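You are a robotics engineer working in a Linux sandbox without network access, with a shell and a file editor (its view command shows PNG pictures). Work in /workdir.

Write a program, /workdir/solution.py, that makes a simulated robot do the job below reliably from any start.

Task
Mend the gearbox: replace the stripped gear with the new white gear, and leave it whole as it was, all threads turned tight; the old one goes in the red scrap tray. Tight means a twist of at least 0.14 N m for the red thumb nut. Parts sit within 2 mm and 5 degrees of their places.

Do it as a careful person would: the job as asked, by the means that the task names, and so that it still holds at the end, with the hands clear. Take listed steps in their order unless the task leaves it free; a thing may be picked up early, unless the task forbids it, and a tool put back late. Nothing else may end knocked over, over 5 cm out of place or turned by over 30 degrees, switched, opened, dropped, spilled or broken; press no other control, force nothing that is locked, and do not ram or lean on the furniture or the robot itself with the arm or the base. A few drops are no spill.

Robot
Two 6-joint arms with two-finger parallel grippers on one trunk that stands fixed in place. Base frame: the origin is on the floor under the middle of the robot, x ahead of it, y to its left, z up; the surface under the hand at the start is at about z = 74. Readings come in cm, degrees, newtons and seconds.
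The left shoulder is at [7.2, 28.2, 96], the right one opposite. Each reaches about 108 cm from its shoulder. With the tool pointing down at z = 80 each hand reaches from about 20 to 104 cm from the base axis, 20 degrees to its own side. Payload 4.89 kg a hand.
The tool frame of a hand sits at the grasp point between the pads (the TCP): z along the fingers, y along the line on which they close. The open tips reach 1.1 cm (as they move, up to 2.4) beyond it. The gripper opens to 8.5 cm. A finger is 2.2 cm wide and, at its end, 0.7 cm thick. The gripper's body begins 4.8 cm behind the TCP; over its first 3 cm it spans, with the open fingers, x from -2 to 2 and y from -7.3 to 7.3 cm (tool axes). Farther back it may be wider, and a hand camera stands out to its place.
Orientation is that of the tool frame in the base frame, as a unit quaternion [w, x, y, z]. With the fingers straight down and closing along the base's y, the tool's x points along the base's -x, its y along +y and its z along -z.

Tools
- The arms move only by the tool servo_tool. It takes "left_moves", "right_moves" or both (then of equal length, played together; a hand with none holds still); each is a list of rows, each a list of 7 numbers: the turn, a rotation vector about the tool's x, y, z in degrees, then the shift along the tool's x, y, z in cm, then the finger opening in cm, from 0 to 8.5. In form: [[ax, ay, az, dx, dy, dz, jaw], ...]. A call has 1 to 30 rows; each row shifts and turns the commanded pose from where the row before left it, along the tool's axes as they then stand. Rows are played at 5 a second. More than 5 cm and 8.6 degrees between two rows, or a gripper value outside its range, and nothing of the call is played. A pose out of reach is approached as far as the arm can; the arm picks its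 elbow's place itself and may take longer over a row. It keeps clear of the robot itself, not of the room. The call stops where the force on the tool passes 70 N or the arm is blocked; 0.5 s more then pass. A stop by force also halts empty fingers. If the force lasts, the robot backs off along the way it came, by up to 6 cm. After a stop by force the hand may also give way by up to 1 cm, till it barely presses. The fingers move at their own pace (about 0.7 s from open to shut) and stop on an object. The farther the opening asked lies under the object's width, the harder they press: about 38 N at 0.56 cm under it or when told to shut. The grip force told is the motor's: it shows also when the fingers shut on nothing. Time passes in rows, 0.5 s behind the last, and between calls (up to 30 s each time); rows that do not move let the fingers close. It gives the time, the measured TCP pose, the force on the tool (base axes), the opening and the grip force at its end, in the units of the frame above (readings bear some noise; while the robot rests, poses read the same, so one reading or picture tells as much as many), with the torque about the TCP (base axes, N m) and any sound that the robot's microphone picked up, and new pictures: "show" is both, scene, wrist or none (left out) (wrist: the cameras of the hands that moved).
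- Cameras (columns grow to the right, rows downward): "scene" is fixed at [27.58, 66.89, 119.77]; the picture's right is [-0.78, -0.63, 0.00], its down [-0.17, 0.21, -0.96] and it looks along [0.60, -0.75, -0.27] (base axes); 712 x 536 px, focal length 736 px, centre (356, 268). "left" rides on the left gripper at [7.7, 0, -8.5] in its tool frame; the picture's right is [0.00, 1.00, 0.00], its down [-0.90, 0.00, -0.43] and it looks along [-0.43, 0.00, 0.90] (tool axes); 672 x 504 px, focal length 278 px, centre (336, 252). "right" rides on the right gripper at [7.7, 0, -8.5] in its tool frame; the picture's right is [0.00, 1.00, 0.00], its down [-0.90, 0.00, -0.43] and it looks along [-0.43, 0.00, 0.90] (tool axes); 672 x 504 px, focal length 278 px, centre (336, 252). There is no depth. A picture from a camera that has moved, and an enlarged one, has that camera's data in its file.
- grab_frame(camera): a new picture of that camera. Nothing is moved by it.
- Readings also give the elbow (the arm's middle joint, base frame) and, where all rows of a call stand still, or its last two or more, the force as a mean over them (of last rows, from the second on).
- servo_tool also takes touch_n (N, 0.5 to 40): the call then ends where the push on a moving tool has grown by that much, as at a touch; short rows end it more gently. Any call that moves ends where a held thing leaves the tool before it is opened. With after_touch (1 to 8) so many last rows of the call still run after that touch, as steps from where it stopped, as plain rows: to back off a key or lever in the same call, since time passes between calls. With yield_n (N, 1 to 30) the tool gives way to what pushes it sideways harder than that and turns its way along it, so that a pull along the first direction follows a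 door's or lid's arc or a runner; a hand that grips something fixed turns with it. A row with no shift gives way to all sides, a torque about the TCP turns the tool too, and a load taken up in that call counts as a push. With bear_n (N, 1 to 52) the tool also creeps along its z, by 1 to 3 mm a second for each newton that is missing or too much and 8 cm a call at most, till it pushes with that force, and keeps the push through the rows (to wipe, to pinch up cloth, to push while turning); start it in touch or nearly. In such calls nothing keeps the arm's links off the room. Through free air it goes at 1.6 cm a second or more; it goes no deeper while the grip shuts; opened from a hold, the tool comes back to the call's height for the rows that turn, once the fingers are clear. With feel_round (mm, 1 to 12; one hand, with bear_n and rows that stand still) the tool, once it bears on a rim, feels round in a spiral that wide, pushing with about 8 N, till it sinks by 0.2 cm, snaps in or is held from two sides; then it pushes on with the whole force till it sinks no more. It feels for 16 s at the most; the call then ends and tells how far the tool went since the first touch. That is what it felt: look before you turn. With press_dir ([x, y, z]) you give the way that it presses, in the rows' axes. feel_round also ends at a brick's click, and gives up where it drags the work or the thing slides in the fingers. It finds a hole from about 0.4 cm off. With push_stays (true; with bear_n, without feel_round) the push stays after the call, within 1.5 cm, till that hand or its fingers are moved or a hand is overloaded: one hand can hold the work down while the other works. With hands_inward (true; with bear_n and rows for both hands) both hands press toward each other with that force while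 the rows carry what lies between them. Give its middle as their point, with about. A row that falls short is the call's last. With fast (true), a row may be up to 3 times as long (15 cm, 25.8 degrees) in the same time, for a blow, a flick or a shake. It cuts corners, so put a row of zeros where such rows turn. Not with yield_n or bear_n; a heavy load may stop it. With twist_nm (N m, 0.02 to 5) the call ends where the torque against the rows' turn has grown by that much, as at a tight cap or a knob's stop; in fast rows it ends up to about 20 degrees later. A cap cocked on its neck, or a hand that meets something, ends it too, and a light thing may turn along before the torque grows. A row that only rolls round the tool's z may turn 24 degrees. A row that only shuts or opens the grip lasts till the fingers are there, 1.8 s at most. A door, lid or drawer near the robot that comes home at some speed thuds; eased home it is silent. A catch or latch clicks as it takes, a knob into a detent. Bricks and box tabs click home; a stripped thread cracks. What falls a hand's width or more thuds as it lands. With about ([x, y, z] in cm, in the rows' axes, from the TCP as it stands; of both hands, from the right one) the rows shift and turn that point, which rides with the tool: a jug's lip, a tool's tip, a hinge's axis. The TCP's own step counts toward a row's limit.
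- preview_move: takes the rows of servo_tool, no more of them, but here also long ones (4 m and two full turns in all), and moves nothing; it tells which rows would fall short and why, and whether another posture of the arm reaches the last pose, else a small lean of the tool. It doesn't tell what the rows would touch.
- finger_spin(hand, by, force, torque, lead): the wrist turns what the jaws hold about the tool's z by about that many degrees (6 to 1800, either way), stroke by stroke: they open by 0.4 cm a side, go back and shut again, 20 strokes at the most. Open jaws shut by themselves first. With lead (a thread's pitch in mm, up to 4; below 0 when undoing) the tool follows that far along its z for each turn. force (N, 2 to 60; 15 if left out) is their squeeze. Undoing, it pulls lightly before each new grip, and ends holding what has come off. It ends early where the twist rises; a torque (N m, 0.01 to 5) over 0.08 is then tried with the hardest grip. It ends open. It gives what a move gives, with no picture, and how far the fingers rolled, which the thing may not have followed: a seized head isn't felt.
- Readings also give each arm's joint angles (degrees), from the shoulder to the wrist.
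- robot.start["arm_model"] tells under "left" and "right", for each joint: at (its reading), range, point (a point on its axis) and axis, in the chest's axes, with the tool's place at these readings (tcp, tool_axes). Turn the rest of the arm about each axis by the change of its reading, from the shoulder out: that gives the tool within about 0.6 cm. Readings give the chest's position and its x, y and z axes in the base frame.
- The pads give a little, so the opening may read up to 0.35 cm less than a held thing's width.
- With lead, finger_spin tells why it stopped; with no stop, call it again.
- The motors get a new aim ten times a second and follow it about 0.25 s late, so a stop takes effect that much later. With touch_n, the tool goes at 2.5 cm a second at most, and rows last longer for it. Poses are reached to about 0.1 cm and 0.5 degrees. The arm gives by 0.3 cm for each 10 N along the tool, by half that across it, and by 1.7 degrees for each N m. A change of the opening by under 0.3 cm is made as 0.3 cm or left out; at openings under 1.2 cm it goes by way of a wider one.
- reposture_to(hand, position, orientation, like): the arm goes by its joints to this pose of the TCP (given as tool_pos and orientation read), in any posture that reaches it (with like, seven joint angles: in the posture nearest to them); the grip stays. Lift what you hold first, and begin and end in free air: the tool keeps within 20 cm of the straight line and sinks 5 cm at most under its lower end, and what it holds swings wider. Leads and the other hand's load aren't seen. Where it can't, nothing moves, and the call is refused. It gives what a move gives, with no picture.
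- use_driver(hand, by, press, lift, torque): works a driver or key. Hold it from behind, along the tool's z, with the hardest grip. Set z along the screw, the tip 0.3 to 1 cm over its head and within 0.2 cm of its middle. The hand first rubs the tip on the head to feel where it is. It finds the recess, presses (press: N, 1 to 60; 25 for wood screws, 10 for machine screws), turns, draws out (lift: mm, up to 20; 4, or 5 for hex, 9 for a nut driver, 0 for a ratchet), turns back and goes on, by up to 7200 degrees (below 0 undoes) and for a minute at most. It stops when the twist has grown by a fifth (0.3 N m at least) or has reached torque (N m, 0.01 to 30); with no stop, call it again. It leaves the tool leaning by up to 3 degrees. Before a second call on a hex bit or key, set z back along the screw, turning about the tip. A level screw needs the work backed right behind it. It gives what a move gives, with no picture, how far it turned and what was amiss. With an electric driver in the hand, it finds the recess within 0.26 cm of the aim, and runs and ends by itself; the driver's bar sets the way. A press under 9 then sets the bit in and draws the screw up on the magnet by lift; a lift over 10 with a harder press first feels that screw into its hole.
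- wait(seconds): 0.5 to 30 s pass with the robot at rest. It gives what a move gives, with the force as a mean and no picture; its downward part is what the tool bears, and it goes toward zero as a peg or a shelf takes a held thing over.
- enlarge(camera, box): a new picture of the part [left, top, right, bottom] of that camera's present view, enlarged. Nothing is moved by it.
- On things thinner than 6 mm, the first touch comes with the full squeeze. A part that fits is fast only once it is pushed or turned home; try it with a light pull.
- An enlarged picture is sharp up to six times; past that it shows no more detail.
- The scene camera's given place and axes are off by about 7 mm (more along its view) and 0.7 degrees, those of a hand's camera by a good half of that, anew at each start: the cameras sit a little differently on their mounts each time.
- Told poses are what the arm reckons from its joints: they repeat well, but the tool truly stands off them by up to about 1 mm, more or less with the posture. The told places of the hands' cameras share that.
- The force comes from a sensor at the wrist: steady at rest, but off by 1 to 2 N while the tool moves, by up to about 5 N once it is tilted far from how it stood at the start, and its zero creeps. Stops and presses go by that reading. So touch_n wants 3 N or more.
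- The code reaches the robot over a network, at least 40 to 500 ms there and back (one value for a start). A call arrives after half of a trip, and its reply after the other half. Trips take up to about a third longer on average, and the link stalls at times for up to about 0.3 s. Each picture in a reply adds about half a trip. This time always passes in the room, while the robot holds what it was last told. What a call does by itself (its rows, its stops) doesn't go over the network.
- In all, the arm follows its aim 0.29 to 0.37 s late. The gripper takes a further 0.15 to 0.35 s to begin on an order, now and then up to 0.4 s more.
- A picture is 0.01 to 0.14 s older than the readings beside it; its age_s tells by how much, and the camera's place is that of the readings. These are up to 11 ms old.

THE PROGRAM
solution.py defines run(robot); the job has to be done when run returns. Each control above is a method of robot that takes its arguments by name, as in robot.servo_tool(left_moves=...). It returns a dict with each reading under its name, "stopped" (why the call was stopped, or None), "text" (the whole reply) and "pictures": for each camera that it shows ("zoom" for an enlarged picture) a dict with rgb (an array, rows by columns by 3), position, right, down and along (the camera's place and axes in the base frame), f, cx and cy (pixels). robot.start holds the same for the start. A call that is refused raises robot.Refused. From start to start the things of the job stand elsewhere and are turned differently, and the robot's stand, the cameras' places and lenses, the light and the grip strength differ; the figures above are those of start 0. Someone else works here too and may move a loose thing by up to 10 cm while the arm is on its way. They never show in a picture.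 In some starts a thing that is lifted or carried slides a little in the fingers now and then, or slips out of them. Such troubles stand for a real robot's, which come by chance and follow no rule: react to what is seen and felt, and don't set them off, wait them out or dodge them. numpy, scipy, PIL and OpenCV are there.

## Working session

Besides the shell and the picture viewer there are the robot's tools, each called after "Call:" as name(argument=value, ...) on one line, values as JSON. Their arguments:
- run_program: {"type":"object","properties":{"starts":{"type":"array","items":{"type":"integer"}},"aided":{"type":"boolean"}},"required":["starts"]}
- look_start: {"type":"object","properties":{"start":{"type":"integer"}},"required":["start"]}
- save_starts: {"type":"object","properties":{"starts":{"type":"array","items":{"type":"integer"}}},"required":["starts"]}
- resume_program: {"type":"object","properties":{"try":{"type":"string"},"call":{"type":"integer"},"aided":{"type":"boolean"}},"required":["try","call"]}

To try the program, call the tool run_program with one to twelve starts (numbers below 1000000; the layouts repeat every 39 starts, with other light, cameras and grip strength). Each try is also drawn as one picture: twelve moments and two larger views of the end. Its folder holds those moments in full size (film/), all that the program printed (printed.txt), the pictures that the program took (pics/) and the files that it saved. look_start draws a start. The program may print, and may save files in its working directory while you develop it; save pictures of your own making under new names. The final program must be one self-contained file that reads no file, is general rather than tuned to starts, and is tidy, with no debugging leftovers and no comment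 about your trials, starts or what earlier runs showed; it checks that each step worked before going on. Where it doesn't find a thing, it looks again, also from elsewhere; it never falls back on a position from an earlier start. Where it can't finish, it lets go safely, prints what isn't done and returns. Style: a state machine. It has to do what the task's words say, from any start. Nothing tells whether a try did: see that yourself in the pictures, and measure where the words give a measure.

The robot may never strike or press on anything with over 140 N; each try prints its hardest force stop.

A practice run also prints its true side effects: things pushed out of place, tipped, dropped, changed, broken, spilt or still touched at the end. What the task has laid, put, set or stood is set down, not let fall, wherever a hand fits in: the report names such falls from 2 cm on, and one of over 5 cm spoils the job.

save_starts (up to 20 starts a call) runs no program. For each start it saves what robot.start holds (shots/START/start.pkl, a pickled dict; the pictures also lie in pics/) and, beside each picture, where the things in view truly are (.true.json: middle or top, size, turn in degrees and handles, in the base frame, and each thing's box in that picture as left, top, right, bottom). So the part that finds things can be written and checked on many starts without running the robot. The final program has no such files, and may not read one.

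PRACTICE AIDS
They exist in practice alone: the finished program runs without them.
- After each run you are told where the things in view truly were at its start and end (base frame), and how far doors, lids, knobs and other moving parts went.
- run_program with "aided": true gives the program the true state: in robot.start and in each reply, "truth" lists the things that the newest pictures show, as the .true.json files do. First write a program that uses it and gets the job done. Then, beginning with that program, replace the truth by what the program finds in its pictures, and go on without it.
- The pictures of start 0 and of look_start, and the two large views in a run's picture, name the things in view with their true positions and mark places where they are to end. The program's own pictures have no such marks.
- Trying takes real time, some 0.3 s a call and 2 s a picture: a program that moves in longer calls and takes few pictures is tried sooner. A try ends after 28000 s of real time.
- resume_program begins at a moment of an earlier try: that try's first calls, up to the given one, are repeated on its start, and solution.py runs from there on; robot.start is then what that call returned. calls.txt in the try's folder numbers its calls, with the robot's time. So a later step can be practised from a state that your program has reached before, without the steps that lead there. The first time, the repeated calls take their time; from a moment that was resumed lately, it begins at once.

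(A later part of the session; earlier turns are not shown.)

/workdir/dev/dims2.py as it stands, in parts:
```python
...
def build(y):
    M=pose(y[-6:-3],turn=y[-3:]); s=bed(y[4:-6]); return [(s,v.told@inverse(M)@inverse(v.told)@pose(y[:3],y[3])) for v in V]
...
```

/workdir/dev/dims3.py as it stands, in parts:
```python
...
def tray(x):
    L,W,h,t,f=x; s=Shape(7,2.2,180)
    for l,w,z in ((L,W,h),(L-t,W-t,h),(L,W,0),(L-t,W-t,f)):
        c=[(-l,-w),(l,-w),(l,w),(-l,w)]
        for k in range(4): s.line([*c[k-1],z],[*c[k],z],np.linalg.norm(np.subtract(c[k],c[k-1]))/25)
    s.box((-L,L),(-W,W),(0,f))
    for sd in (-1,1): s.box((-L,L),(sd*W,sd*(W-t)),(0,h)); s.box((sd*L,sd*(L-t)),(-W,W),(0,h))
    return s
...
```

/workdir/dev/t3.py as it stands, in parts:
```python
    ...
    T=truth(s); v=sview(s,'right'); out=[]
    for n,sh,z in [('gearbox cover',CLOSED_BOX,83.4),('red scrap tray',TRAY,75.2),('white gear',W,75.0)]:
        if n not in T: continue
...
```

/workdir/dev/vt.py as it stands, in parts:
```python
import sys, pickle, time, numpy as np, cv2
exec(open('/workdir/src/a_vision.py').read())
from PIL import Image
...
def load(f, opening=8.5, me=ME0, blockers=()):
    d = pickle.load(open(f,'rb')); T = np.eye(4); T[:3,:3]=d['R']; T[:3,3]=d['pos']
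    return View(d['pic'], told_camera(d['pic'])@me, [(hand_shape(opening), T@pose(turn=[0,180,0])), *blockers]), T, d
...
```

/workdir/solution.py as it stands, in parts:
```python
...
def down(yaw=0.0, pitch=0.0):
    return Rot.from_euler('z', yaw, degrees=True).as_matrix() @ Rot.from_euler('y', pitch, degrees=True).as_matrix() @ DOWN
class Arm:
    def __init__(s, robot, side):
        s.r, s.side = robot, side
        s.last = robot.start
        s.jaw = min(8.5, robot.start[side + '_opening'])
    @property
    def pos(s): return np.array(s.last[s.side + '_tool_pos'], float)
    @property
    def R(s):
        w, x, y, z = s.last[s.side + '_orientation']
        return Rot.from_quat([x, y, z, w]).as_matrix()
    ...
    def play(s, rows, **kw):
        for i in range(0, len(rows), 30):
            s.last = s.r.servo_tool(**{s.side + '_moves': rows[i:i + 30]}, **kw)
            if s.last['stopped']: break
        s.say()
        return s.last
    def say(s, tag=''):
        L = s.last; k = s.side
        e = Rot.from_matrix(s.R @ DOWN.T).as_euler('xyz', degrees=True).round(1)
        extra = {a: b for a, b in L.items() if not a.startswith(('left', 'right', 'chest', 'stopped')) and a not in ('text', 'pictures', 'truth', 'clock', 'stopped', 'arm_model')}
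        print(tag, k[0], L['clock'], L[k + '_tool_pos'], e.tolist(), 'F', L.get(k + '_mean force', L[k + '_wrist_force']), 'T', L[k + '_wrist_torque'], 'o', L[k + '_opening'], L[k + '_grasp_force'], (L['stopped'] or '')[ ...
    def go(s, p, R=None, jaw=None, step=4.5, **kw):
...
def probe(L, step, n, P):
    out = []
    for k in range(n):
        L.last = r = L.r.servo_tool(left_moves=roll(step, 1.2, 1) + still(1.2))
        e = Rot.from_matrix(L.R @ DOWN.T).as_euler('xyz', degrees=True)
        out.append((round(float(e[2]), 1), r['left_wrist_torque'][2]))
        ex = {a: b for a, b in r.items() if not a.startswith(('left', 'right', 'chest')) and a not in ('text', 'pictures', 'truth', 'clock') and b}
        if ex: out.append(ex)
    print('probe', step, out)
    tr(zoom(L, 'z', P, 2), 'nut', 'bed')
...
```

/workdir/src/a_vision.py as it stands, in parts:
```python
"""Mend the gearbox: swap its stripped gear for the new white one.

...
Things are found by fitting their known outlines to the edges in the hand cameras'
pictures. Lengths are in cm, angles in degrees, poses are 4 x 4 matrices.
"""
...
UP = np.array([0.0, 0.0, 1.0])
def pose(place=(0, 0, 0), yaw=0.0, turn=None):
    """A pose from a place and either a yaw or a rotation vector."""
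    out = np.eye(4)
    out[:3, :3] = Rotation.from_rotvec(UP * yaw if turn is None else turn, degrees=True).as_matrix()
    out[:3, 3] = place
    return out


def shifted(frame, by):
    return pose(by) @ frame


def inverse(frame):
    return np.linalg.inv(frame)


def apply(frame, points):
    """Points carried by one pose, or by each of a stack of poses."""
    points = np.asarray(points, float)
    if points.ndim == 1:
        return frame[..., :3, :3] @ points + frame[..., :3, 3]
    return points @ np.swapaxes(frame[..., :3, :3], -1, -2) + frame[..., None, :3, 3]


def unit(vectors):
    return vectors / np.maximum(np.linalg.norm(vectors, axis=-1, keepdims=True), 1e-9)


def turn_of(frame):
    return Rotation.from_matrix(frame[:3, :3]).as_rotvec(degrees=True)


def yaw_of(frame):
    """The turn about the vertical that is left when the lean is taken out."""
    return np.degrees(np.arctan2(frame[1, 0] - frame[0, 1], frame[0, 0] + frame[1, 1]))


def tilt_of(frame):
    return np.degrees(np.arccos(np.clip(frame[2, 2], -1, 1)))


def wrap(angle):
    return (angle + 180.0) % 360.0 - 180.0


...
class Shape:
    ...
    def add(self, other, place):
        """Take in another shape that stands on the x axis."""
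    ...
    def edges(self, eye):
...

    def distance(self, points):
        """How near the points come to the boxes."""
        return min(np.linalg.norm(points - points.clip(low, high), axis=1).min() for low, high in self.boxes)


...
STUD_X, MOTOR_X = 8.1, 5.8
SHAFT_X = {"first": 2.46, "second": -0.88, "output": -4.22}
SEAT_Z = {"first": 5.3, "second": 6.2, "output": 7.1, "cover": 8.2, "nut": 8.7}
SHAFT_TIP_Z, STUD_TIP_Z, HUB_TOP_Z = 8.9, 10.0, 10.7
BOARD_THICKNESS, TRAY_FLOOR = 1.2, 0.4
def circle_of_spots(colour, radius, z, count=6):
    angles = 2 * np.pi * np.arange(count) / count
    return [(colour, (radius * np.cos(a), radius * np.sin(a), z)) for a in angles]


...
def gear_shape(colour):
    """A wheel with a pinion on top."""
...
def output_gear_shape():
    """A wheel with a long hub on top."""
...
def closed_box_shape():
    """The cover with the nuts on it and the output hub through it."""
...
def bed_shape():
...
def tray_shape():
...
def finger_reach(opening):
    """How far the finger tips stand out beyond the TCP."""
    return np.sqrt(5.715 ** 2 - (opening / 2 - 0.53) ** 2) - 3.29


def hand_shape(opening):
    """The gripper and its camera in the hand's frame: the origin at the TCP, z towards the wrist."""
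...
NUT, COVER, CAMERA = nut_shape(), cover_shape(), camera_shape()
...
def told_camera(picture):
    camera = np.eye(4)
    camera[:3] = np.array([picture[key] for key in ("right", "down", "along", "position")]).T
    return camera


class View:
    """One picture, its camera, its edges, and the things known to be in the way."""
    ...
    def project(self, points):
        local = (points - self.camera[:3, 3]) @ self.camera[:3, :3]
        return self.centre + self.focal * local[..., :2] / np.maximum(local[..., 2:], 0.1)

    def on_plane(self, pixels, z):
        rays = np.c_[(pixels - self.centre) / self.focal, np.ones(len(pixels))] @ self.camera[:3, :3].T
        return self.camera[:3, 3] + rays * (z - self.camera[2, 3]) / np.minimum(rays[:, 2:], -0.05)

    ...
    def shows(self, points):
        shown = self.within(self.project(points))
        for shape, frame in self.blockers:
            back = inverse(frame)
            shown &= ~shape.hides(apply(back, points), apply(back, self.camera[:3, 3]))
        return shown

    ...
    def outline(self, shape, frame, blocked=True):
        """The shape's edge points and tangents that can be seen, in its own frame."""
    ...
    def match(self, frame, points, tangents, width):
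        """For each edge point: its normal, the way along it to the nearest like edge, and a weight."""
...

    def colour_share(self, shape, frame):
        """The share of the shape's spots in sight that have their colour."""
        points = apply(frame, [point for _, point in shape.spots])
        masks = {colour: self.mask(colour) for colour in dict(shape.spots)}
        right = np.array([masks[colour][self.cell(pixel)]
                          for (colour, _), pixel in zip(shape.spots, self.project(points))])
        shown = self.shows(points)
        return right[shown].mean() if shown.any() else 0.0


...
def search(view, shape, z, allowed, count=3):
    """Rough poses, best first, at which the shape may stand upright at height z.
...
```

```bash
cd /workdir && cat > src/b_arm.py <<'E'


# ---------------------------------------------------------------- arms

TOOL_TO_HAND = pose(turn=(0, 180, 0))
WIDE_OPEN, SHUT = 8.5, 0.0


class Trouble(Exception):
    """A step did not work out; the job may look again and retry it."""


class Arm:
    """One arm with its gripper and its camera. All poses are those of the hand's frame."""

    def __init__(self, robot, side):
        self.robot, self.side = robot, side
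        self.load, self.grip = None, np.eye(4)  # the part that it holds, and its pose in the hand
        self._read(robot.start)
        self.aim, self.jaw = self.hand, min(self.opening, WIDE_OPEN)

        self.lens = robot.start["pictures"][side]
        self.mount = inverse(self.hand) @ told_camera(self.lens)
        self.mount_error, self.camera_shift = np.eye(4), np.zeros(3)

        model = robot.start["arm_model"][side]
        joints, axes = np.array(model["point"]), np.array(model["axis"])
        self.shoulder = joints[0] + robot.start["chest position"]
        self.span = np.linalg.norm(np.cross(joints[[3, 4]] - joints[[1, 3]], axes[1]), axis=1).sum()
        self.side_offset = (joints[6] - joints[0]) @ axes[1]
        self.wrist_link = abs((joints[6] - joints[4]) @ axes[5])
        self.hand_length = abs((joints[5] - model["tcp"]) @ axes[6])

    def _read(self, reply):
        w, x, y, z = reply[f"{self.side}_orientation"]
        turn = Rotation.from_quat([x, y, z, w]).as_rotvec(degrees=True)
        self.hand = pose(reply[f"{self.side}_tool_pos"], turn=turn) @ TOOL_TO_HAND
        self.opening = reply[f"{self.side}_opening"]
        self.force = np.array(reply.get(f"{self.side}_mean force", reply[f"{self.side}_wrist_force"]))
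        self.twist = reply[f"{self.side}_wrist_torque"][2]

    # Reach

    def _posture(self, hand):
        """The arm's heading at a pose, and how far upper arm and forearm have to stretch."""
        wrist = apply(hand, UP * self.hand_length) - self.shoulder
        sine = np.clip(self.side_offset / np.hypot(*wrist[:2]), -1, 1)
        heading = np.arctan2(wrist[1], wrist[0]) - np.arcsin(sine)
        across = np.array([-np.sin(heading), np.cos(heading), 0])
        stretch = wrist - self.side_offset * across - self.wrist_link * unit(np.cross(across, hand[:3, 2]))
        return np.degrees(heading), np.linalg.norm(stretch)

    def spare_reach(self, hand):
        return self.span - 0.2 - self._posture(hand)[1]

    def wrist_roll(self, hand):
        return wrap(yaw_of(hand) - self._posture(hand)[0])

    def reaches(self, hand):
        return self.spare_reach(hand) > 0 and abs(self.wrist_roll(hand)) < 168

    def within_reach(self, hand):
        """The pose, drawn towards the shoulder as far as it takes to reach it with ease."""
        inwards = unit((self.shoulder - hand[:3, 3]) * [1, 1, 0])
        options = [shifted(hand, by * inwards) for by in range(40)]
        return next((option for option in options if self.spare_reach(option) > 1), options[-1])

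    # Moving

    def play(self, waypoints, **guard):
        """Go through (pose, jaw) pairs, one row each. Returns whether the guard ended the move."""
        for first in range(0, len(waypoints), 30):
            rows, start, aim = [], self.aim, self.aim
            for goal, jaw in waypoints[first:first + 30]:
                step = TOOL_TO_HAND @ inverse(aim) @ goal @ TOOL_TO_HAND
                rows.append(np.round([*turn_of(step), *step[:3, 3], jaw], 4).tolist())
                aim = goal
            try:
                reply = self.robot.servo_tool(**{f"{self.side}_moves": rows}, **guard)
            except self.robot.Refused as refusal:
                raise Trouble(f"a move was refused: {refusal}") from refusal
            self._read(reply)
            self.jaw, stop = jaw, reply["stopped"] or ""
            self._reckon_aim(aim, not stop and np.linalg.norm((aim - start)[:2, 3]) > 2)
            if self.load and jaw == SHUT and ("left the tool" in stop or not self.feels(self.load)):
                part, self.load = self.load, None
                raise Trouble(f"the {part.name} left the fingers")
            if stop:
                if not guard or "asked" not in stop:
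                    raise Trouble(stop)
                return True
        return False

    def _reckon_aim(self, aim, moved_freely):
        """Rows add up on the commanded pose, which is not told: keep its estimate near the readings."""
        trust = 0.7 if moved_freely else 1.0
        shift = np.clip(trust * (aim - self.hand)[:3, 3], -0.09, 0.09)
        turn = np.clip(trust * turn_of(inverse(self.hand) @ aim), -0.45, 0.45)
        self.aim = shifted(self.hand, shift) @ pose(turn=turn)

    def pause(self, at, jaw, rows=2):
        return [(at, jaw)] * rows

    def rolling(self, start, by, jaw, step=24):
        count = int(np.ceil(abs(by) / step))
        return [(start @ pose(yaw=by * k / count), jaw) for k in range(1, count + 1)]

    def move(self, goal, jaw=None, step=4.5, **guard):
        """Go straight to a pose, turning the way that the wrist allows."""
        jaw = self.jaw if jaw is None else jaw
        ends = []
        for frame in (self.aim, goal):
            yaw = self._posture(frame)[0] + self.wrist_roll(frame)
            ends.append(np.r_[frame[:3, 3], turn_of(frame @ pose(yaw=-yaw)), yaw])
        way = ends[1] - ends[0]
        count = int(max(np.linalg.norm(way[:3]) / step, np.linalg.norm(way[3:6]) / 4)) + 1
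        ahead = way[6] - np.clip(way[6], -6 * count, 6 * count)
        ends[0][6] += ahead
        waypoints = self.rolling(self.aim, ahead, jaw, step=20)
        waypoints += [(pose(at[:3], turn=at[3:6]) @ pose(yaw=at[6]), jaw) for at in np.linspace(*ends, count + 1)[1:]]
        stopped = self.play(waypoints + self.pause(goal, jaw), **guard)
        if not stopped and np.linalg.norm((self.hand - goal)[:3, 3]) > 0.7:
            raise Trouble(f"the {self.side} hand fell short of its goal")
        return stopped

    def travel(self, goal, clear_z, jaw=None):
        """Rise till fingers and load are above clear_z, go across, and come down to a pose."""
        start, end = (self.raised(frame, clear_z) for frame in (self.aim, goal))
        if start[2, 3] > self.aim[2, 3] + 0.3:
            self.move(start, step=3)
        self.move(end, jaw)
        if end[2, 3] > goal[2, 3]:
            self.move(goal, step=3)

    def raised(self, hand, clear_z):
        lowest = hand[2, 3] - finger_reach(1.0)
        if self.load:
            lowest = min(lowest, apply(hand @ self.grip, self.load.shape.hull()).min(0)[2])
        return shifted(hand, UP * max(0.0, clear_z - lowest))

    # Holding

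    def feels(self, part):
        return -0.45 < self.opening - part.width < 0.35

    def take(self, part):
        self.play(self.pause(self.aim, SHUT, 3))
        if not self.feels(part):
            self.release(part)
            raise Trouble(f"the fingers did not close on the {part.name}")
        self.load, self.grip = part, inverse(self.hand) @ part.pose

    def release(self, part):
        self.load = None
        self.play(self.pause(self.aim, part.width + 1.0, 1))

    def holding(self, frame):
        """The hand's pose that puts its load at a pose."""
        return frame @ inverse(self.grip)

    def mean_twist(self, readings=4):
        twists = [self.twist]
        while len(twists) < readings:
            self._read(self.robot.wait(seconds=0.5))
            twists.append(self.twist)
        return np.mean(twists)

    # Seeing

    def view(self, middle=None, radius=0.0, blockers=()):
        """A picture of all that the camera sees, or an enlarged one of a ball."""
        if middle is None:
            picture = self.robot.grab_frame(camera=self.side)["pictures"][self.side]
        else:
            local = apply(inverse(self.hand @ self.mount @ self.mount_error), middle)
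            scale, size = self.lens["f"] / max(local[2], 1.0), np.array(self.lens["rgb"].shape[1::-1])
            half = np.rint(size * np.clip(scale * radius / size[1], 1 / 12, 1 / 2))
            centre = np.rint(local[:2] * scale + [self.lens["cx"], self.lens["cy"]]).clip(half, size - half)
            box = [int(edge) for edge in (*(centre - half), *(centre + half))]
            picture = self.robot.enlarge(camera=self.side, box=box)["pictures"]["zoom"]
        camera = shifted(told_camera(picture), self.camera_shift) @ self.mount_error
        return View(picture, camera, [(hand_shape(self.opening), self.hand), *blockers])

    def calibrate(self, sightings, guess):
        """Find how the camera truly sits from sightings of one point; returns that point.

        A sighting is the hand's pose, the camera's told pose and the point in the camera's frame.
        """
        def misses(unknown):
            error, point = pose(unknown[:3], turn=unknown[3:6]), guess + unknown[6:]
            rows = [unknown[:6] / 0.5, unknown[6:] / 2]
            for _, told, seen in sightings:
                miss, ray = apply(inverse(told @ error), point) - seen, unit(seen)
                rows += [np.cross(miss, ray) / 0.02, [miss @ ray / 0.2]]
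            return np.concatenate(rows)

        best = least_squares(misses, np.zeros(9), loss="soft_l1", f_scale=2).x
        self.mount_error = pose(best[:3], turn=best[3:6])
        lever = np.vstack([np.c_[-np.eye(3), hand[:3, :3]] for hand, _, _ in sightings] + [0.3 * np.eye(3, 6)])
        apart = np.concatenate([(told - hand)[:3, 3] for hand, told, _ in sightings] + [np.zeros(3)])
        self.camera_shift = np.linalg.lstsq(lever, apart, rcond=None)[0][:3]
        return guess + best[6:] + self.camera_shift
E
cat > src/c_job.py <<'E'


# ---------------------------------------------------------------- the job

TABLE_Z = 74.0
PITCH, THREAD_LENGTH = 0.08, 0.5
STROKE = 312.0
TIGHT, AIMED_TWIST = 0.14, 0.23
HOVER = 5.0
ATTEMPTS = 8

# Where a hand goes to look over the table: ahead, to its own side, above the table, and its yaw.
LOOKOUTS = [(62, 4, 32, 0), (74, 10, 32, 0), (64, 24, 30, 0), (48, 10, 30, 0), (74, 14, 32, -90), (70, 8, 32, 90)]
RESTING_PLACE = (52, 35, 34)
# The poses from which a camera sights a nut: yaw, lean, and the hand's place as seen from the nut.
SIGHTING_POSES = [(0, (0, 0, 0), (-2, 0, 17)), (0, (-22, -8, 0), (0, 0, 7)), (0, (22, -8, 0), (0, 0, 7)),
                  (-90, (0, 0, 0), (7, -7, 6)), (-120, (0, -20, 0), (0, 0, 7)),
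                  (120, (0, 0, 0), (0, 0, 6)), (90, (0, 0, 0), (7, 7, 6))]
# Shifts to try, in turn, when a bore lands beside its pin.
PROBES = [(0, 0)] * 2 + [(radius * np.cos(angle), radius * np.sin(angle)) for radius, count in ((0.13, 4), (0.24, 7))
                         for angle in np.linspace(0, 2 * np.pi, count, endpoint=False)]


class Thing:
    def __init__(self, name, shape):
        self.name, self.shape, self.pose = name, shape, None


class Part(Thing):
    """A part of the gearbox: its seat, the tip that it goes over, and how it is gripped."""

    def __init__(self, name, shape, x, z, tip_z, width, finger_z):
        super().__init__(name, shape)
        self.seat, self.tip_z, self.mounted = pose((x, 0, z)), tip_z, True
        self.width, self.finger_z = width, finger_z
        self.hand_yaw = 0 if x >= 0 else 180  # fingers across the box, camera over its middle
        self.thread = THREAD_LENGTH if shape is NUT else 0.0
        self.turns_on = self.thread / PITCH

    def grasp(self, frame, yaw=0, pitch=0):
        """The hand's pose for gripping the part where it has the given pose."""
        tips = UP * (self.finger_z + 1.1 * abs(np.sin(np.radians(pitch))))
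        return (frame @ pose(tips, self.hand_yaw + yaw) @ pose(turn=(0, pitch, 0))
                @ pose(UP * finger_reach(self.width)))


class Job:
    """Each state is a method that does one step, checks it, and returns the next state."""

    def __init__(self, robot):
        self.arms = [Arm(robot, "right"), Arm(robot, "left")]
        self.arm = self.arms[0]
        self.box, self.tray = Thing("gearbox", bed_shape()), Thing("scrap tray", tray_shape())
        self.nuts = [Part(f"thumb nut at the {end} end", NUT, x, SEAT_Z["nut"], STUD_TIP_Z, 2.05, 0.3)
                     for end, x in (("motor", STUD_X), ("output", -STUD_X))]
        cover = Part("cover", COVER, 0, SEAT_Z["cover"], HUB_TOP_Z, 4.85, 0.35)
        yellow = Part("yellow gear", output_gear_shape(), SHAFT_X["output"], SEAT_Z["output"], SHAFT_TIP_Z, 1.35, 1.2)
        green, self.stripped, self.white = (
            Part(f"{name} gear", gear_shape(colour), SHAFT_X[shaft], SEAT_Z[shaft], SHAFT_TIP_Z, 2.05, 0.95)
            for name, colour, shaft in (("green", "green", "second"), ("stripped", "tan", "first"),
                                        ("white", "grey", "first")))
        self.white.mounted = False
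        self.parts = [*self.nuts, cover, yellow, green, self.stripped, self.white]
        self.agenda = [(part, "table") for part in (*self.nuts, cover, yellow, green)] + [(self.stripped, "tray")]
        self.agenda += [(part, "seat") for part in (self.white, green, yellow, cover, *self.nuts)]
        self.spots, self.clutter = np.zeros((0, 3)), np.zeros((0, 3))
        self.attempts, self.ready = 0, False

    def run(self):
        state = self.find_gearbox
        while state:
            try:
                state = state()
            except Trouble as trouble:
                state = self.recover(state, trouble)

    def recover(self, state, trouble):
        print(f"{state.__name__}: {trouble}")
        self.attempts += 1
        if state == self.give_up or state == self.finish:
            return None
        if self.attempts >= ATTEMPTS:
            return self.give_up
        if not self.ready or not self.agenda:
            return state
        return self.carry if self.arm.load else self.approach

    # What is known

    @property
    def part(self):
        return self.agenda[0][0]

    @property
    def destination(self):
        return self.agenda[0][1]

    @property
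    def table_z(self):
        return TABLE_Z if self.box.pose is None else self.box.pose[2, 3] - BOARD_THICKNESS

    @property
    def clear_z(self):
        return self.table_z + BOARD_THICKNESS + HUB_TOP_Z + 1.0

    @property
    def front(self):
        """The way across the box that leads towards the robot."""
        return -np.sign(self.box.pose[0, 1]) * self.box.pose[:3, 1]

    def seat_of(self, part):
        return self.box.pose @ part.seat

    def assembly(self):
        shape = bed_shape()
        for part in self.parts:
            if part.mounted and (part.turns_on or not part.thread):
                shape.add(part.shape, part.seat[:3, 3])
        return shape

    def others(self, thing):
        """The shapes and poses of all other known things."""
        return [(other.shape, self.arm.hand @ self.arm.grip if other is self.arm.load else other.pose)
                for other in (self.box, self.tray, *self.parts) if other is not thing and other.pose is not None]

    def obstacles(self, thing):
        return np.vstack([apply(frame, shape.hull()) for shape, frame in self.others(thing)])

    # Moving

    def use(self, arm):
        """Work with this arm from now on; the other one makes room."""
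        for other in self.arms:
            if other is not arm:
                self.rest(other)
        self.arm = arm

    def rest(self, arm):
        place = self.station(arm, *RESTING_PLACE)
        if np.linalg.norm((arm.aim - place)[:3, 3]) > 1:
            arm.travel(place, self.clear_z, WIDE_OPEN)

    def station(self, arm, ahead, aside, height, yaw=0):
        side = np.sign(arm.shoulder[1])
        return arm.within_reach(pose((ahead, side * aside, self.table_z + height), side * yaw))

    def nearest_arm(self, frame):
        return min(self.arms, key=lambda arm: np.linalg.norm(arm.shoulder - frame[:3, 3]))

    def travel(self, goal, jaw=WIDE_OPEN):
        self.arm.travel(goal, self.clear_z, SHUT if self.arm.load else jaw)

    def can_visit(self, arm, hand):
        return arm.reaches(shifted(hand, UP * max(0, self.clear_z + 3.7 - hand[2, 3])))

    def choose(self, arm, hands, part):
        """The first of the poses that the arm can visit with room for its open hand, or None."""
        points, gripper = self.obstacles(part), hand_shape(part.width + 1.0)
        best, most = None, 0.1
        for hand in hands:
            if self.can_visit(arm, hand):
                local = apply(inverse(hand), points)
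                room = min(gripper.distance(local), CAMERA.distance(local) / 2)
                if room > 0.6:
                    return hand
                if room > most:
                    best, most = hand, room
        return best

    def plan_grasp(self, arm, part):
        if part.mounted:
            hand = part.grasp(pose(part.pose[:3, 3], yaw_of(self.box.pose)))
            return hand if self.can_visit(arm, hand) else None
        yaws = sorted(range(-165, 181, 15), key=abs) if part.shape is not COVER else (0, 180)
        hands = (part.grasp(part.pose, yaw, pitch) for pitch in (0, 10, -10, 20, -20) for yaw in yaws)
        return self.choose(arm, (hand for hand in hands if tilt_of(hand) < 35), part)

    def plan_scrapping(self, arm, grip):
        """The hand's pose for setting the stripped gear into the tray; it leans only if it has to."""
        floor = apply(self.tray.pose, UP * TRAY_FLOOR)
        inwards = unit((arm.shoulder - floor) * [1, 1, 0])
        frames = (pose(floor + by * inwards + UP * self.stripped.shape.radius * np.sin(np.radians(lean)),
                       turn=lean * np.cross(UP, inwards)) @ pose(yaw=yaw_of(self.tray.pose) + yaw)
                  for by, lean in ((0, 0), (0.7, 0), (0.7, 6), (0.7, 12), (0.7, 18), (0.7, 26))
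                  for yaw in sorted(range(0, 360, 30), key=lambda yaw: abs(wrap(yaw_of(self.tray.pose) + yaw))))
        return self.choose(arm, (frame @ inverse(grip) for frame in frames), self.stripped)

    def can_deliver(self, arm, grip):
        if self.destination == "tray":
            return arm is self.nearest_arm(self.tray.pose)
        return self.destination == "table" or self.can_visit(arm, self.seat_of(self.part) @ inverse(grip))

    def set_down(self, hand):
        """Lower the load till it touches, and let go if that is at the given pose of the hand."""
        touched = self.arm.move(shifted(hand, UP * 0.5), step=0.4, touch_n=5)
        touched = touched or self.arm.move(shifted(hand, UP * -1.0), step=0.12, touch_n=4)
        if not touched or self.arm.hand[2, 3] > hand[2, 3] + 0.7:
            raise Trouble(f"no free surface was felt for the {self.part.name}")
        self.let_go()

    def let_go(self):
        self.part.pose = self.arm.hand @ self.arm.grip
        self.arm.release(self.part)
        self.arm.move(self.arm.aim @ pose(UP * HOVER), step=1.5)

    # Looking

    def recognise(self, thing, guess, doubt=0.25, tilt=4.0):
        """Look closely from where the hand is; if the thing is about at the guess, note its pose."""
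        shape = thing.shape
        middle = apply(guess, shape.middle)
        view = self.arm.view(middle, shape.radius + 0.4 + 2 * doubt, self.others(thing))
        yaw = {0: 0, 30: 10}.get(shape.period, 8 * doubt)
        frame, score = fit(view, shape, guess, [doubt, doubt, doubt, tilt, tilt, yaw])
        if score < 0.5 or view.share_in_sight(shape, frame) < 0.3 or view.colour_share(shape, frame) < 0.5:
            return False
        thing.pose = frame
        if thing in self.parts:
            offset = inverse(self.seat_of(thing)) @ frame
            thing.mounted = np.hypot(*offset[:2, 3]) < 0.4 and -0.5 < offset[2, 3] < 1.0
        return True

    def look_around(self, thing):
        """Look for a thing in all that the camera sees."""
        def allowed(places):
            near = np.linalg.norm((places - self.box.pose[:3, 3])[:, :2], axis=1) < 50
            for other in self.parts:
                if other is not thing and other.shape is thing.shape:
                    near &= np.linalg.norm(view.project(places) - view.project(other.pose[:3, 3]), axis=1) > 10
            return near

        view = self.arm.view(blockers=self.others(thing))
        heights = (0.6, 6.5, 9.5) if thing in self.parts and thing.pose is not None else (0.6,)
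        return any(self.recognise(thing, guess, doubt=0.5, tilt=2 if thing is self.tray else 10)
                   for height in heights for guess in search(view, thing.shape, self.table_z + height, allowed))

    def find(self, thing):
        """Look for a thing from here, and then from one lookout after the other."""
        if self.look_around(thing):
            return
        arms = [self.arm] if self.arm.load else sorted(self.arms, key=lambda arm: arm is not self.arm)
        for lookout in LOOKOUTS:
            for arm in arms:
                self.use(arm)
                self.travel(self.station(arm, *lookout))
                if self.look_around(thing):
                    return
        raise Trouble(f"the {thing.name} was not found")

    def locate_box(self, near):
        """Renew the pose of the box, which stands loose, from a look at it around a part's seat."""
        shape, held = self.assembly(), self.arm.load
        blockers = [(held.shape, self.arm.hand @ self.arm.grip)] if held else []
        for doubt in (0.15, 0.8):
            view = self.arm.view(self.seat_of(near)[:3, 3] - 3 * self.arm.hand[:3, 0], 7 + 3 * doubt, blockers)
            frame, score = fit(view, shape, self.box.pose, [doubt, doubt, 0.1, 0, 0, 4 * doubt])
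            if score > 0.5:
                self.move_box(frame)
                return
        raise Trouble("the gearbox was not recognised")

    def move_box(self, frame):
        for part in self.parts:
            if part.mounted:
                part.pose = frame @ (part.seat if part.pose is None else inverse(self.box.pose) @ part.pose)
        self.box.pose = frame

    def measure_grip(self):
        """See how the part sits in the fingers; returns whether it was recognised there."""
        arm, shape = self.arm, self.part.shape
        guess = arm.hand @ arm.grip
        view = arm.view(apply(guess, shape.middle), shape.radius + 1.0)
        for doubt in (0.2, 0.6):
            spread = [doubt, doubt / 3, doubt, 5 * doubt, 30 * doubt, {0: 0, 30: 10}.get(shape.period, 1.5)]
            frame, score = fit(view, shape, guess, spread, arm.hand[:3, :3])
            if score > 0.5:
                arm.grip = inverse(arm.hand) @ frame
                break
        off = yaw_of(arm.grip) + self.part.hand_yaw
        arm.grip = arm.grip @ pose(yaw=-shape.period * round(off / shape.period) if shape.period else -off)
        self.part.pose = arm.hand @ arm.grip
        return score > 0.5

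    def note_free_table(self):
        """Note the places in sight in front of the box, and all edges, as of things that lie there."""
        view = self.arm.view()
        foot = self.box.pose[:3, 3] - UP * BOARD_THICKNESS
        spots = np.array([foot + out * self.front + along * self.box.pose[:3, 0]
                          for out in range(13, 28) for along in range(-24, 25)])
        self.spots = spots[view.shows(spots)]
        self.clutter = view.on_plane(view.edges[view.edge_strengths > 0.09], self.table_z)

    # States: getting ready

    def find_gearbox(self):
        shape = closed_box_shape()
        self.use(self.arms[self.attempts % 2])
        for lookout in LOOKOUTS:
            self.travel(self.station(self.arm, *lookout))
            z = self.table_z + BOARD_THICKNESS + SEAT_Z["cover"]
            for guess in search(self.arm.view(), shape, z, lambda places: np.abs(places[:, 1]) < 45):
                view = self.arm.view(guess[:3, 3], shape.radius)
                frame, score = fit(view, shape, guess, [0.4, 0.4, 0.6, 0.5, 0.5, 2])
                if score > 0.5 and view.colour_share(shape, frame) > 0.9:
                    self.move_box(pose(frame[:3, 3] - UP * SEAT_Z["cover"], yaw_of(frame)))
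                    return self.calibrate
        raise Trouble("the gearbox was not found")

    def calibrate(self):
        """Each hand sights the nut on its side from all round, to learn how its camera sits."""
        for arm in self.arms:
            self.use(arm)
            nut = min(self.nuts, key=lambda nut: np.linalg.norm(nut.pose[:3, 3] - arm.shoulder))
            top, sightings = apply(nut.pose, UP * NUT.height), []
            for yaw, lean, place in SIGHTING_POSES:
                self.travel(arm.within_reach(pose(top, turn=lean) @ pose(yaw=yaw) @ pose(place)))
                doubt = 0.5 if len(sightings) < 5 else 0.2
                view = arm.view(top, NUT.radius + 4 * doubt)
                frame, score = fit(view, NUT, pose(top - UP * NUT.height), [doubt, doubt, doubt, 1, 1, 10])
                if score > 0.5:
                    sightings.append((arm.hand, view.told, apply(inverse(view.camera) @ frame, UP * NUT.height)))
                    top = arm.calibrate(sightings, top)
            if len(sightings) < len(SIGHTING_POSES) - 1:
                raise Trouble(f"the {arm.side} camera did not get enough sightings of the {nut.name}")
            self.move_box(shifted(self.box.pose, top - apply(nut.pose, UP * NUT.height)))
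            self.locate_box(nut)
        return self.survey_table

    def survey_table(self):
        self.travel(self.arm.within_reach(pose(self.box.pose[:3, 3] + 14 * self.front + UP * 30)))
        self.note_free_table()
        self.find(self.tray)
        self.find(self.white)
        self.ready, self.attempts = True, 0
        return self.approach

    # States: taking a part

    def approach(self):
        """Hover over the part and see that it still lies as the hand means to take it."""
        part = self.part
        for _ in range(5):
            plans = [(arm, hand) for arm in self.arms if (hand := self.plan_grasp(arm, part)) is not None]
            if not plans:
                self.find(part)
                raise Trouble(f"no hand can get at the {part.name}")
            arm, hand = max(plans, key=lambda plan: (self.can_deliver(plan[0], inverse(part.grasp(np.eye(4)))),
                                                     plan[0].spare_reach(plan[1]) + 3 * (plan[0] is self.arm)))
            self.use(arm)
            self.travel(hand @ pose(UP * (HOVER - 1 if part.mounted else HOVER)), part.width + 1.0)
            if part.mounted:
                self.locate_box(part)
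            if not self.recognise(part, part.pose):
                part.mounted = False
                self.find(part)
                continue
            self.grasp_pose = self.plan_grasp(arm, part)
            if self.grasp_pose is not None:
                change = inverse(hand) @ self.grasp_pose
                if np.linalg.norm(change[:3, 3]) < 0.8 and np.linalg.norm(turn_of(change)) < 6:
                    return self.unscrew if part.turns_on and self.destination == "table" else self.grasp
        raise Trouble(f"the {part.name} could not be approached")

    def descend(self, hand, jaw):
        self.arm.move(hand @ pose(UP * 3), jaw)
        if self.arm.move(hand, step=0.4, touch_n=6) and self.arm.hand[2, 3] > hand[2, 3] + 0.25:
            self.arm.move(hand @ pose(UP * 3))
            raise Trouble(f"the fingers touched something on their way to the {self.part.name}")

    def grasp(self):
        self.descend(self.grasp_pose, self.part.width + 1.0)
        self.arm.take(self.part)
        return self.lift

    def wound(self, nut, roll):
        """The pose for gripping a nut on its stud with the wrist rolled by so much."""
        hand = nut.grasp(pose(nut.pose[:3, 3]))
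        return hand @ pose(yaw=roll - self.arm.wrist_roll(hand))

    def unscrew(self):
        arm, nut = self.arm, self.part
        start, loose = self.wound(nut, -STROKE / 2), nut.width + 0.9
        self.descend(start, loose)
        idle_force = arm.force[2]
        while nut.turns_on + 0.3 > STROKE / 360:
            end = start @ pose(yaw=STROKE)
            higher = end @ pose(UP * PITCH * STROKE / 360)
            arm.take(nut)
            arm.play(arm.rolling(start, STROKE, SHUT) + arm.pause(end, SHUT, 1) + arm.pause(end, loose, 1)
                     + arm.pause(higher, loose, 1) + arm.rolling(higher, -STROKE, loose))
            arm.load, start = None, higher @ pose(yaw=-STROKE)
            nut.pose = shifted(nut.pose, UP * PITCH * STROKE / 360)
            nut.turns_on = max(0.01, nut.turns_on - STROKE / 360)
        arm.take(nut)
        pulled = start @ pose(UP * 0.12)
        tested = pulled @ pose(UP * 0.3, STROKE)
        arm.play([(pulled, SHUT)] + arm.rolling(pulled, STROKE, SHUT) + arm.pause(tested, SHUT, 6))
        if arm.force[2] < idle_force - 1.5:
            arm.move(start @ pose(UP * 0.05, STROKE), step=0.15)
            arm.release(nut)
            raise Trouble(f"the {nut.name} still holds on its thread")
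        nut.turns_on = 0
        return self.lift

    def lift(self):
        """Draw the part up gently, so that nothing comes along with it."""
        arm, part, start = self.arm, self.part, self.arm.aim
        free_z = self.box.pose[2, 3] + part.tip_z if part.mounted else part.pose[2, 3]
        goal = shifted(start, UP * (free_z + 0.6 - part.pose[2, 3]))
        for _ in range(3):
            if not arm.move(goal, step=0.3, touch_n=4.5):
                part.mounted = False
                arm.move(arm.raised(goal, self.clear_z), step=2.5)
                return self.carry
        arm.move(start, step=0.2, touch_n=8)
        arm.release(part)
        raise Trouble(f"the {part.name} is stuck")

    # States: putting a part

    def carry(self):
        """Deliver the part, or set it on the table for a better grip or for the other hand."""
        well_held = self.measure_grip() and tilt_of(self.arm.grip) < 12
        if self.destination == "table" or not well_held or not self.can_deliver(self.arm, self.arm.grip):
            return self.park
        return self.scrap if self.destination == "tray" else self.insert

    def park(self):
        arm, part = self.arm, self.part
        things, clutter = (cKDTree(points[:, :2]) for points in (self.obstacles(part), self.clutter))
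        wish = self.seat_of(part)[:3, 3] + (24 if part.shape is COVER else 14) * self.front
        for spot in sorted(self.spots, key=lambda spot: np.linalg.norm(spot - wish)):
            frame = pose(spot, yaw_of(self.box.pose))
            footprint, hand = apply(frame, part.shape.hull())[:, :2], arm.holding(frame)
            if (things.query(footprint)[0].min() > 3.2 and clutter.query(footprint)[0].min() > 2.6
                    and all(self.can_visit(either, hand) for either in self.arms)):
                break
        else:
            self.note_free_table()
            raise Trouble(f"there is no free place for the {part.name}")
        self.travel(shifted(hand, UP * 3))
        self.measure_grip()
        self.spots = self.spots[np.linalg.norm(self.spots - spot, axis=1) > 1.5]
        self.set_down(arm.holding(frame))
        return self.check

    def scrap(self):
        arm = self.arm
        for height in (11, 4):
            for _ in range(3):
                hand, believed = self.plan_scrapping(arm, arm.grip), self.tray.pose
                if hand is None:
                    raise Trouble("the scrap tray is out of reach")
                self.travel(shifted(hand, UP * height))
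                if not self.recognise(self.tray, believed, tilt=1):
                    self.find(self.tray)
                    return self.carry
                if np.linalg.norm((self.tray.pose - believed)[:3, 3]) < 0.7:
                    break
        self.measure_grip()
        self.set_down(hand)
        return self.check

    def insert(self):
        """Lower the part over its pin; feel for the bore and for a gap between the teeth."""
        arm, part = self.arm, self.part
        over = arm.raised(arm.holding(self.seat_of(part)), self.clear_z)
        self.travel(shifted(over, 5 * self.front))
        self.locate_box(part)
        if not self.measure_grip():
            return self.park
        rest = self.seat_of(part) @ pose(UP * part.thread)
        entry = self.box.pose[2, 3] + part.tip_z - rest[2, 3]
        arm.move(arm.holding(rest @ pose(UP * (self.clear_z - rest[2, 3]))))
        gap, yaw, probes = entry + 0.4, 0.0, list(PROBES)
        shift = probes.pop(0)
        while probes and yaw < 40:
            arm.move(arm.holding(rest @ pose((*shift, gap + 0.3), yaw)), step=1)
            before = np.inf
            while 0.2 < gap < before - 0.12:
                arm.move(arm.holding(rest @ pose((*shift, -0.12), yaw)), step=0.2, touch_n=6)
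                before, gap = gap, (inverse(rest) @ arm.hand @ arm.grip)[2, 3]
            if gap <= 0.2:
                part.mounted = True
                self.let_go()
                return self.check
            self.measure_grip()
            gap = (inverse(rest) @ arm.hand @ arm.grip)[2, 3]
            if gap > entry - 0.4 or part.shape is COVER:
                shift = probes.pop(0)
            else:
                yaw += 4.0
        arm.move(arm.raised(arm.aim, self.clear_z), step=0.3)
        raise Trouble(f"the {part.name} did not go home")

    def check(self):
        """See where the part has come to lie; take it again if that is not where it belongs."""
        part = self.part
        if part.mounted:
            self.locate_box(part)
        if not self.recognise(part, part.pose):
            part.mounted = False
            self.find(part)
        if self.destination == "tray" and self.over_tray(part):
            return self.next_part
        if self.destination == "table" and part.pose[2, 3] < self.table_z + BOARD_THICKNESS + 0.5:
            return self.next_part
        if self.destination == "seat" and self.seated(part, part.thread):
            return self.tighten if part.thread else self.next_part
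        self.attempts += 1
        return self.approach if self.attempts < ATTEMPTS else self.give_up

    def over_tray(self, part):
        return np.all(np.abs(apply(inverse(self.tray.pose), apply(part.pose, part.shape.middle))) < (4, 3, 2.5))

    def seated(self, part, slack=0.0):
        offset = inverse(self.seat_of(part)) @ part.pose
        return part.mounted and offset[2, 3] < 0.2 + 1.4 * slack and tilt_of(offset) < 5

    def tighten(self):
        """Run the nut down stroke by stroke, then turn it on in small steps and measure the twist."""
        arm, nut = self.arm, self.part
        start, loose = self.wound(nut, STROKE / 2), nut.width + 0.9
        lowest = nut.grasp(self.seat_of(nut))[2, 3]
        self.descend(start, loose)
        for _ in range(12):
            pushed = start @ pose(UP * -0.12)
            arm.take(nut)
            pace = 24 if nut.turns_on + 1.5 < nut.thread / PITCH else 12
            snug = arm.play([(pushed, SHUT)] + arm.rolling(pushed, -STROKE, SHUT, pace), twist_nm=0.12)
            nut.turns_on += (STROKE / 2 - arm.wrist_roll(arm.aim)) / 360
            start = shifted(start, UP * max(lowest - start[2, 3], -PITCH * STROKE / 360))
            arm.release(nut)
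            arm.move(start, loose)
            if snug and (twist := self.torque_up(nut, start)):
                break
        else:
            nut.turns_on = 0
            raise Trouble(f"the {nut.name} did not get tight")
        arm.move(nut.grasp(self.seat_of(nut)) @ pose(UP * (HOVER - 1)), step=1.5)
        nut.pose = self.seat_of(nut)
        self.locate_box(nut)
        if not self.recognise(nut, nut.pose) or not self.seated(nut):
            self.agenda.insert(0, (nut, "table"))
            raise Trouble(f"the {nut.name} is tight but not down on the cover")
        print(f"The {nut.name} is tight at {twist:.2f} N m.")
        return self.next_part

    def torque_up(self, nut, start):
        """Turn a snug nut on till it bears the twist aimed at; returns the twist, or 0 if it is not tight."""
        arm = self.arm
        idle, twist = arm.mean_twist(6), 0.0
        arm.take(nut)
        for _ in range(12):
            arm.move(arm.aim @ pose(yaw=-np.clip(150 * (AIMED_TWIST - twist), 7, 15)))
            twist = arm.mean_twist() - idle
            if twist > AIMED_TWIST:
                break
        arm.release(nut)
        arm.move(start)
        return twist if twist > TIGHT + 0.04 else 0.0

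    # States: ending

    def next_part(self):
        self.agenda.pop(0)
        self.attempts = 0
        return self.approach if self.agenda else self.finish

    def finish(self):
        for arm in self.arms:
            self.rest(arm)
        print("The gearbox is mended, and the stripped gear lies in the scrap tray.")

    def give_up(self):
        print("Not done: " + "; ".join(f"the {part.name} to the {place}" for part, place in self.agenda) + ".")
        if self.arm.load:
            self.park()
        for arm in self.arms:
            self.rest(arm)


def run(robot):
    Job(robot).run()
E
python - <<'E'
s=open('/workdir/src/a_vision.py').read()
s=s.replace('''    def distance(self, points):''','''    def hull(self):
        """Points all over the outside: the edges, their shadows on its base and half way down."""
        points = self.edges(np.array([0, 50.0, 50.0]))[0]
        if self.period <= 30:
            points = np.vstack([points, [point for _, point in circle_of_spots("", self.radius, 0.8, 24)]])
        return np.vstack([points, points * [1, 1, 0.5], points * [1, 1, 0]])

    def distance(self, points):''')
s=s.replace('''    def colour_share(self''','''    def share_in_sight(self, shape, frame):
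        return len(self.outline(shape, frame)[0]) / max(1, len(self.outline(shape, frame, blocked=False)[0]))

    def colour_share(self''')
open('/workdir/src/a_vision.py','w').write(s)
E
cat > dev/harness.py <<'E'


# ======== development harness
import builtins as _b, pickle as _pk, traceback as _tb, time as _time
np.set_printoptions(precision=2, suppress=True, linewidth=200)
_D = dict(n=0, clock=0.0, fit=0, truth=[])
def _log(*a):
    with open('log.txt', 'a') as f: _b.print(*a, file=f)
def print(*a):
    _log('PRINT', *a); _b.print(f"[{_D['n']}]", *a)
def _d(fr): return f"{fr[:3,3].round(2).tolist()} y{yaw_of(fr):.1f} a{np.degrees(fr[:2,2]).round(1).tolist()}" + (' FLIP' if fr[2,2] < 0 else '')
class _R:
    def __init__(s, r): s._r = r; s.start = r.start; s.Refused = r.Refused
    def __getattr__(s, name):
        def call(**kw):
            rep = getattr(s._r, name)(**kw); _D['n'] += 1; _D['clock'] = rep.get('clock', _D['clock'])
            if rep.get('truth'): _D['truth'] = rep['truth']
            if name == 'servo_tool':
                k = 'left' if 'left_moves' in kw else 'right'; w, x, y, z = rep[k + '_orientation']
                H = pose(rep[k + '_tool_pos'], turn=Rotation.from_quat([x, y, z, w]).as_rotvec(degrees=True)) @ TOOL_TO_HAND
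                extra = {a: b for a, b in rep.items() if not a.startswith(('left', 'right', 'chest', 'stopped')) and a not in ('text', 'pictures', 'truth', 'clock', 'arm_model')}
                _log(f"  {_D['n']} {rep['clock']} {k[0]} n{len(kw[k + '_moves'])}", *[f'{a}={b}' for a, b in kw.items() if 'moves' not in a], _d(H), 'F', rep.get(k + '_mean force', rep[k + '_wrist_force']), 'Tz', rep[k + '_wrist_torque'][2], 'o', rep[k + '_opening'], rep[k + '_grasp_force'], (rep['stopped'] or '')[:75], extra or '')
            return rep
        return call
_fit = fit
def fit(view, shape, guess, spread, *a, **k):
    fr, sc = _fit(view, shape, guess, spread, *a, **k); _D['fit'] += 1
    name = f"f{_D['fit']:03d}"
    im = view.rgb.copy(); p, t = view.outline(shape, fr)
    if len(p):
        for q, w in zip(view.project(apply(fr, p)), view.match(fr, p, t, 1)[2]):
            cv2.circle(im, (int(q[0]*16), int(q[1]*16)), 18, (0,255,255) if w > 0.5 else (255,0,255), -1, cv2.LINE_AA, 4)
    cv2.putText(im, f'{name} {sc:.2f}', (5, 22), 0, 0.7, (255, 255, 255), 2)
    cv2.imwrite(name + '.jpg', im[..., ::-1])
    _pk.dump(dict(png=cv2.imencode('.png', view.rgb)[1], told=view.told, camera=view.camera, f=view.focal, c=view.centre + 0.5, blockers=[(vars(s), f) for s, f in view.blockers], shape=vars(shape), guess=guess, spread=spread, a=a, result=fr, score=sc, truth=_D['truth']), open(name + '.pkl', 'wb'))
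    mid = apply(fr, shape.middle); T = [t for t in _D['truth'] if 'centre' in t and 'yaw' in t]
    t = min(T, key=lambda t: np.linalg.norm(mid - t['centre'])) if T else None
    _log(f"    {name} r{shape.radius} s{sc:.2f} v{view.share_in_sight(shape, fr):.2f} c{view.colour_share(shape, fr) if shape.spots else 1:.2f}", _d(fr), 'moved', (fr - guess)[:3, 3].round(2).tolist(), *(['true', t['name'][:8], (t['centre'] - mid).round(2).tolist(), t['yaw'], t.get('tilt')] if t else []))
    return fr, sc
def _trace(cls, name):
    f = getattr(cls, name)
    def g(self, *a, **k):
        _log(f"== {name} {self.agenda[0][0].name + ' ' + self.agenda[0][1] if self.agenda else ''} [{_D['n']}] t={_D['clock']}")
        out = f(self, *a, **k)
        if name == 'measure_grip': _log('    grip', _d(self.arm.grip))
        if name == 'calibrate':
            for arm in self.arms: _log('    cal', arm.side, arm.mount_error[:3, 3], turn_of(arm.mount_error), arm.camera_shift)
        return out
    g.__name__ = name; setattr(cls, name, g)
for _n in 'find_gearbox calibrate survey_table approach grasp unscrew lift carry park scrap insert check tighten torque_up finish give_up find measure_grip inspect turn_over'.split():
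    if hasattr(Job, _n): _trace(Job, _n)
_mt = Arm.mean_twist
def _mean_twist(self, *a, **k):
    v = _mt(self, *a, **k); _log(f'    twist {v:.3f}'); return v
Arm.mean_twist = _mean_twist
def run(robot):
    t0 = _time.time()
    try: Job(_R(robot)).run()
    except Exception: _log(_tb.format_exc()); _b.print(_tb.format_exc()[-700:])
    _b.print('calls', _D['n'], 'sim', _D['clock'], 'real', round(_time.time() - t0))
E
cat > build.sh <<'E'
#!/bin/bash
cd /workdir
cat src/a_vision.py src/b_arm.py src/c_job.py > solution.py
[ "$1" = final ] || cat dev/harness.py "$@" >> solution.py
python -c "import ast;ast.parse(open('/workdir/solution.py').read())" && wc -l solution.py
E
chmod +x build.sh; ./build.sh; df -h /workdir | tail -1
```

```text
1343 solution.py
/dev/vda        252G  2.1G   80G   3% /
```

```bash
cd /workdir && python - <<'E'
s=open('dev/harness.py').read()
s=s.replace('''        out = f(self, *a, **k)
        if name == 'measure_grip\'''','''        if name not in ('find', 'measure_grip', 'torque_up'): _save(self, name)
        out = f(self, *a, **k)
        if name == 'measure_grip\'''')
s=s.replace('def _trace(','''def _save(j, name):
    things = [j.box, j.tray, *j.parts]
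    plain = lambda o, skip: {k: v for k, v in vars(o).items() if k not in skip and isinstance(v, (np.ndarray, np.generic, int, float, bool, type(None)))}
    _pk.dump(dict(name=name, things=[plain(t, ('seat', 'width', 'finger_z', 'tip_z')) for t in things], arms=[plain(a, ('load',)) for a in j.arms], loads=[things.index(a.load) if a.load else None for a in j.arms],
                  job=plain(j, ()), arm=j.arms.index(j.arm), agenda=[(things.index(p), d) for p, d in j.agenda]), open(f"s{_D['n']:04d}_{name}.pkl", 'wb'))
def _trace(''')
open('dev/harness.py','w').write(s)
E
cat > dev/resume.py <<'E'
import sys,glob,base64,zlib,subprocess
f=glob.glob(f'/workdir/runs/{sys.argv[1]}/s{int(sys.argv[2]):04d}_*.pkl')[0]
extra=sys.argv[3] if len(sys.argv)>3 else 'pass'
open('/workdir/dev/res.py','w').write('''
import base64, zlib
_S = _pk.loads(zlib.decompress(base64.b64decode(%r)))
def run(robot):
    t0 = _time.time(); _D['n'] = %d
    r = _R(robot); r.start = dict(robot.start); r.start.setdefault('pictures', {}); r.start['pictures'] = dict(r.start['pictures'] or {})
    for k in ('left', 'right'): r.start['pictures'][k] = r.grab_frame(camera=k)['pictures'][k]
    if 'arm_model' not in r.start: r.start['arm_model'] = %r
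    j = Job(r); things = [j.box, j.tray, *j.parts]
    for o, d in zip(things + j.arms + [j], _S['things'] + _S['arms'] + [_S['job']]): vars(o).update(d)
    for a, l in zip(j.arms, _S['loads']): a.load = None if l is None else things[l]
    j.arm = j.arms[_S['arm']]; j.agenda = [(things[i], d) for i, d in _S['agenda']]
    j.find_gearbox = getattr(j, _S['name'])
    try:
        %s
        j.run()
    except Exception: _log(_tb.format_exc()); _b.print(_tb.format_exc()[-700:])
    _b.print('calls', _D['n'], 'sim', _D['clock'], 'real', round(_time.time() - t0))
''' % (base64.b64encode(zlib.compress(open(f,'rb').read())), int(sys.argv[2]), __import__('pickle').load(open('/workdir/shots/0/start.pkl','rb'))['arm_model'], extra))
print(f); subprocess.run(['/workdir/build.sh','dev/res.py'])
E
./build.sh; wc -l src/*; python -m pyflakes solution.py 2>&1 | head
cat > dev/smoke.py <<'E'
import pickle,os
src=''.join(open('/workdir/src/'+f).read() for f in ('a_vision.py','b_arm.py','c_job.py')); exec(src)
np.set_printoptions(precision=2, suppress=True)
class R:
    start=pickle.load(open('/workdir/shots/0/start.pkl','rb')); Refused=ValueError
j=Job(R); a=j.arms[1]
for a in j.arms: print(a.span,a.side_offset,a.wrist_link,a.hand_length,a._posture(a.hand),a.wrist_roll(a.hand))
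j.move_box(pose((85.5,3.9,75.2),90)); j.tray.pose=pose((95.4,6.5,75.2),90); j.white.pose=pose((75.4,-14.5,75),turn=(0,-17,0))
import time
for p in j.parts:
    for a in j.arms:
        t=time.time(); h=j.plan_grasp(a,p); print(p.name,a.side,None if h is None else (h[:3,3],round(yaw_of(h)),round(a.spare_reach(h),2)),round(time.time()-t,2))
for a in j.arms:
    t=time.time(); h=j.plan_scrapping(a,inverse(j.stripped.grasp(np.eye(4)))); print(None if h is None else (h[:3,3],yaw_of(h),tilt_of(h)),time.time()-t)
E
python dev/smoke.py
```

```text
1349 solution.py
  497 src/a_vision.py
  202 src/b_arm.py
  584 src/c_job.py
 1283 total
python3.13: No module named pyflakes
81.70644414566482 13.393208 9.994736000000001 24.205832 (np.float64(5.41412158208802), np.float64(59.030078150790835)) -5.414121582088029
81.69785614854462 -13.40808 9.995625000000004 24.208672 (np.float64(4.799558054688811), np.float64(62.32868062981844)) -4.799558054688816
thumb nut at the motor end right None 0.0
thumb nut at the motor end left (array([85.5, 12. , 86.6]), 90, np.float64(6.13)) 0.0
thumb nut at the output end right (array([85.5, -4.2, 86.6]), -90, np.float64(3.09)) 0.0
thumb nut at the output end left None 0.0
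cover right None 0.0
cover left (array([85.5 ,  3.9 , 85.85]), 90, np.float64(3.1)) 0.0
yellow gear right (array([85.5 , -0.32, 85.92]), -90, np.float64(1.49)) 0.0
yellow gear left (array([85.5 , -0.32, 85.92]), -90, np.float64(1.19)) 0.0
green gear right None 0.0
green gear left (array([85.5 ,  3.02, 84.75]), -90, np.float64(2.91)) 0.0
stripped gear right None 0.0
stripped gear left (array([85.5 ,  6.36, 83.85]), 90, np.float64(4.47)) 0.0
white gear right (array([ 74.42, -14.5 ,  78.21]), 0, np.float64(25.16)) 0.0
white gear left (array([ 74.42, -14.5 ,  78.21]), 0, np.float64(8.83)) 0.0
None 0.04509878158569336
(array([94.1 ,  7.02, 79.41]), np.float64(180.0), np.float64(12.000000000000018)) 0.06001782417297363
```

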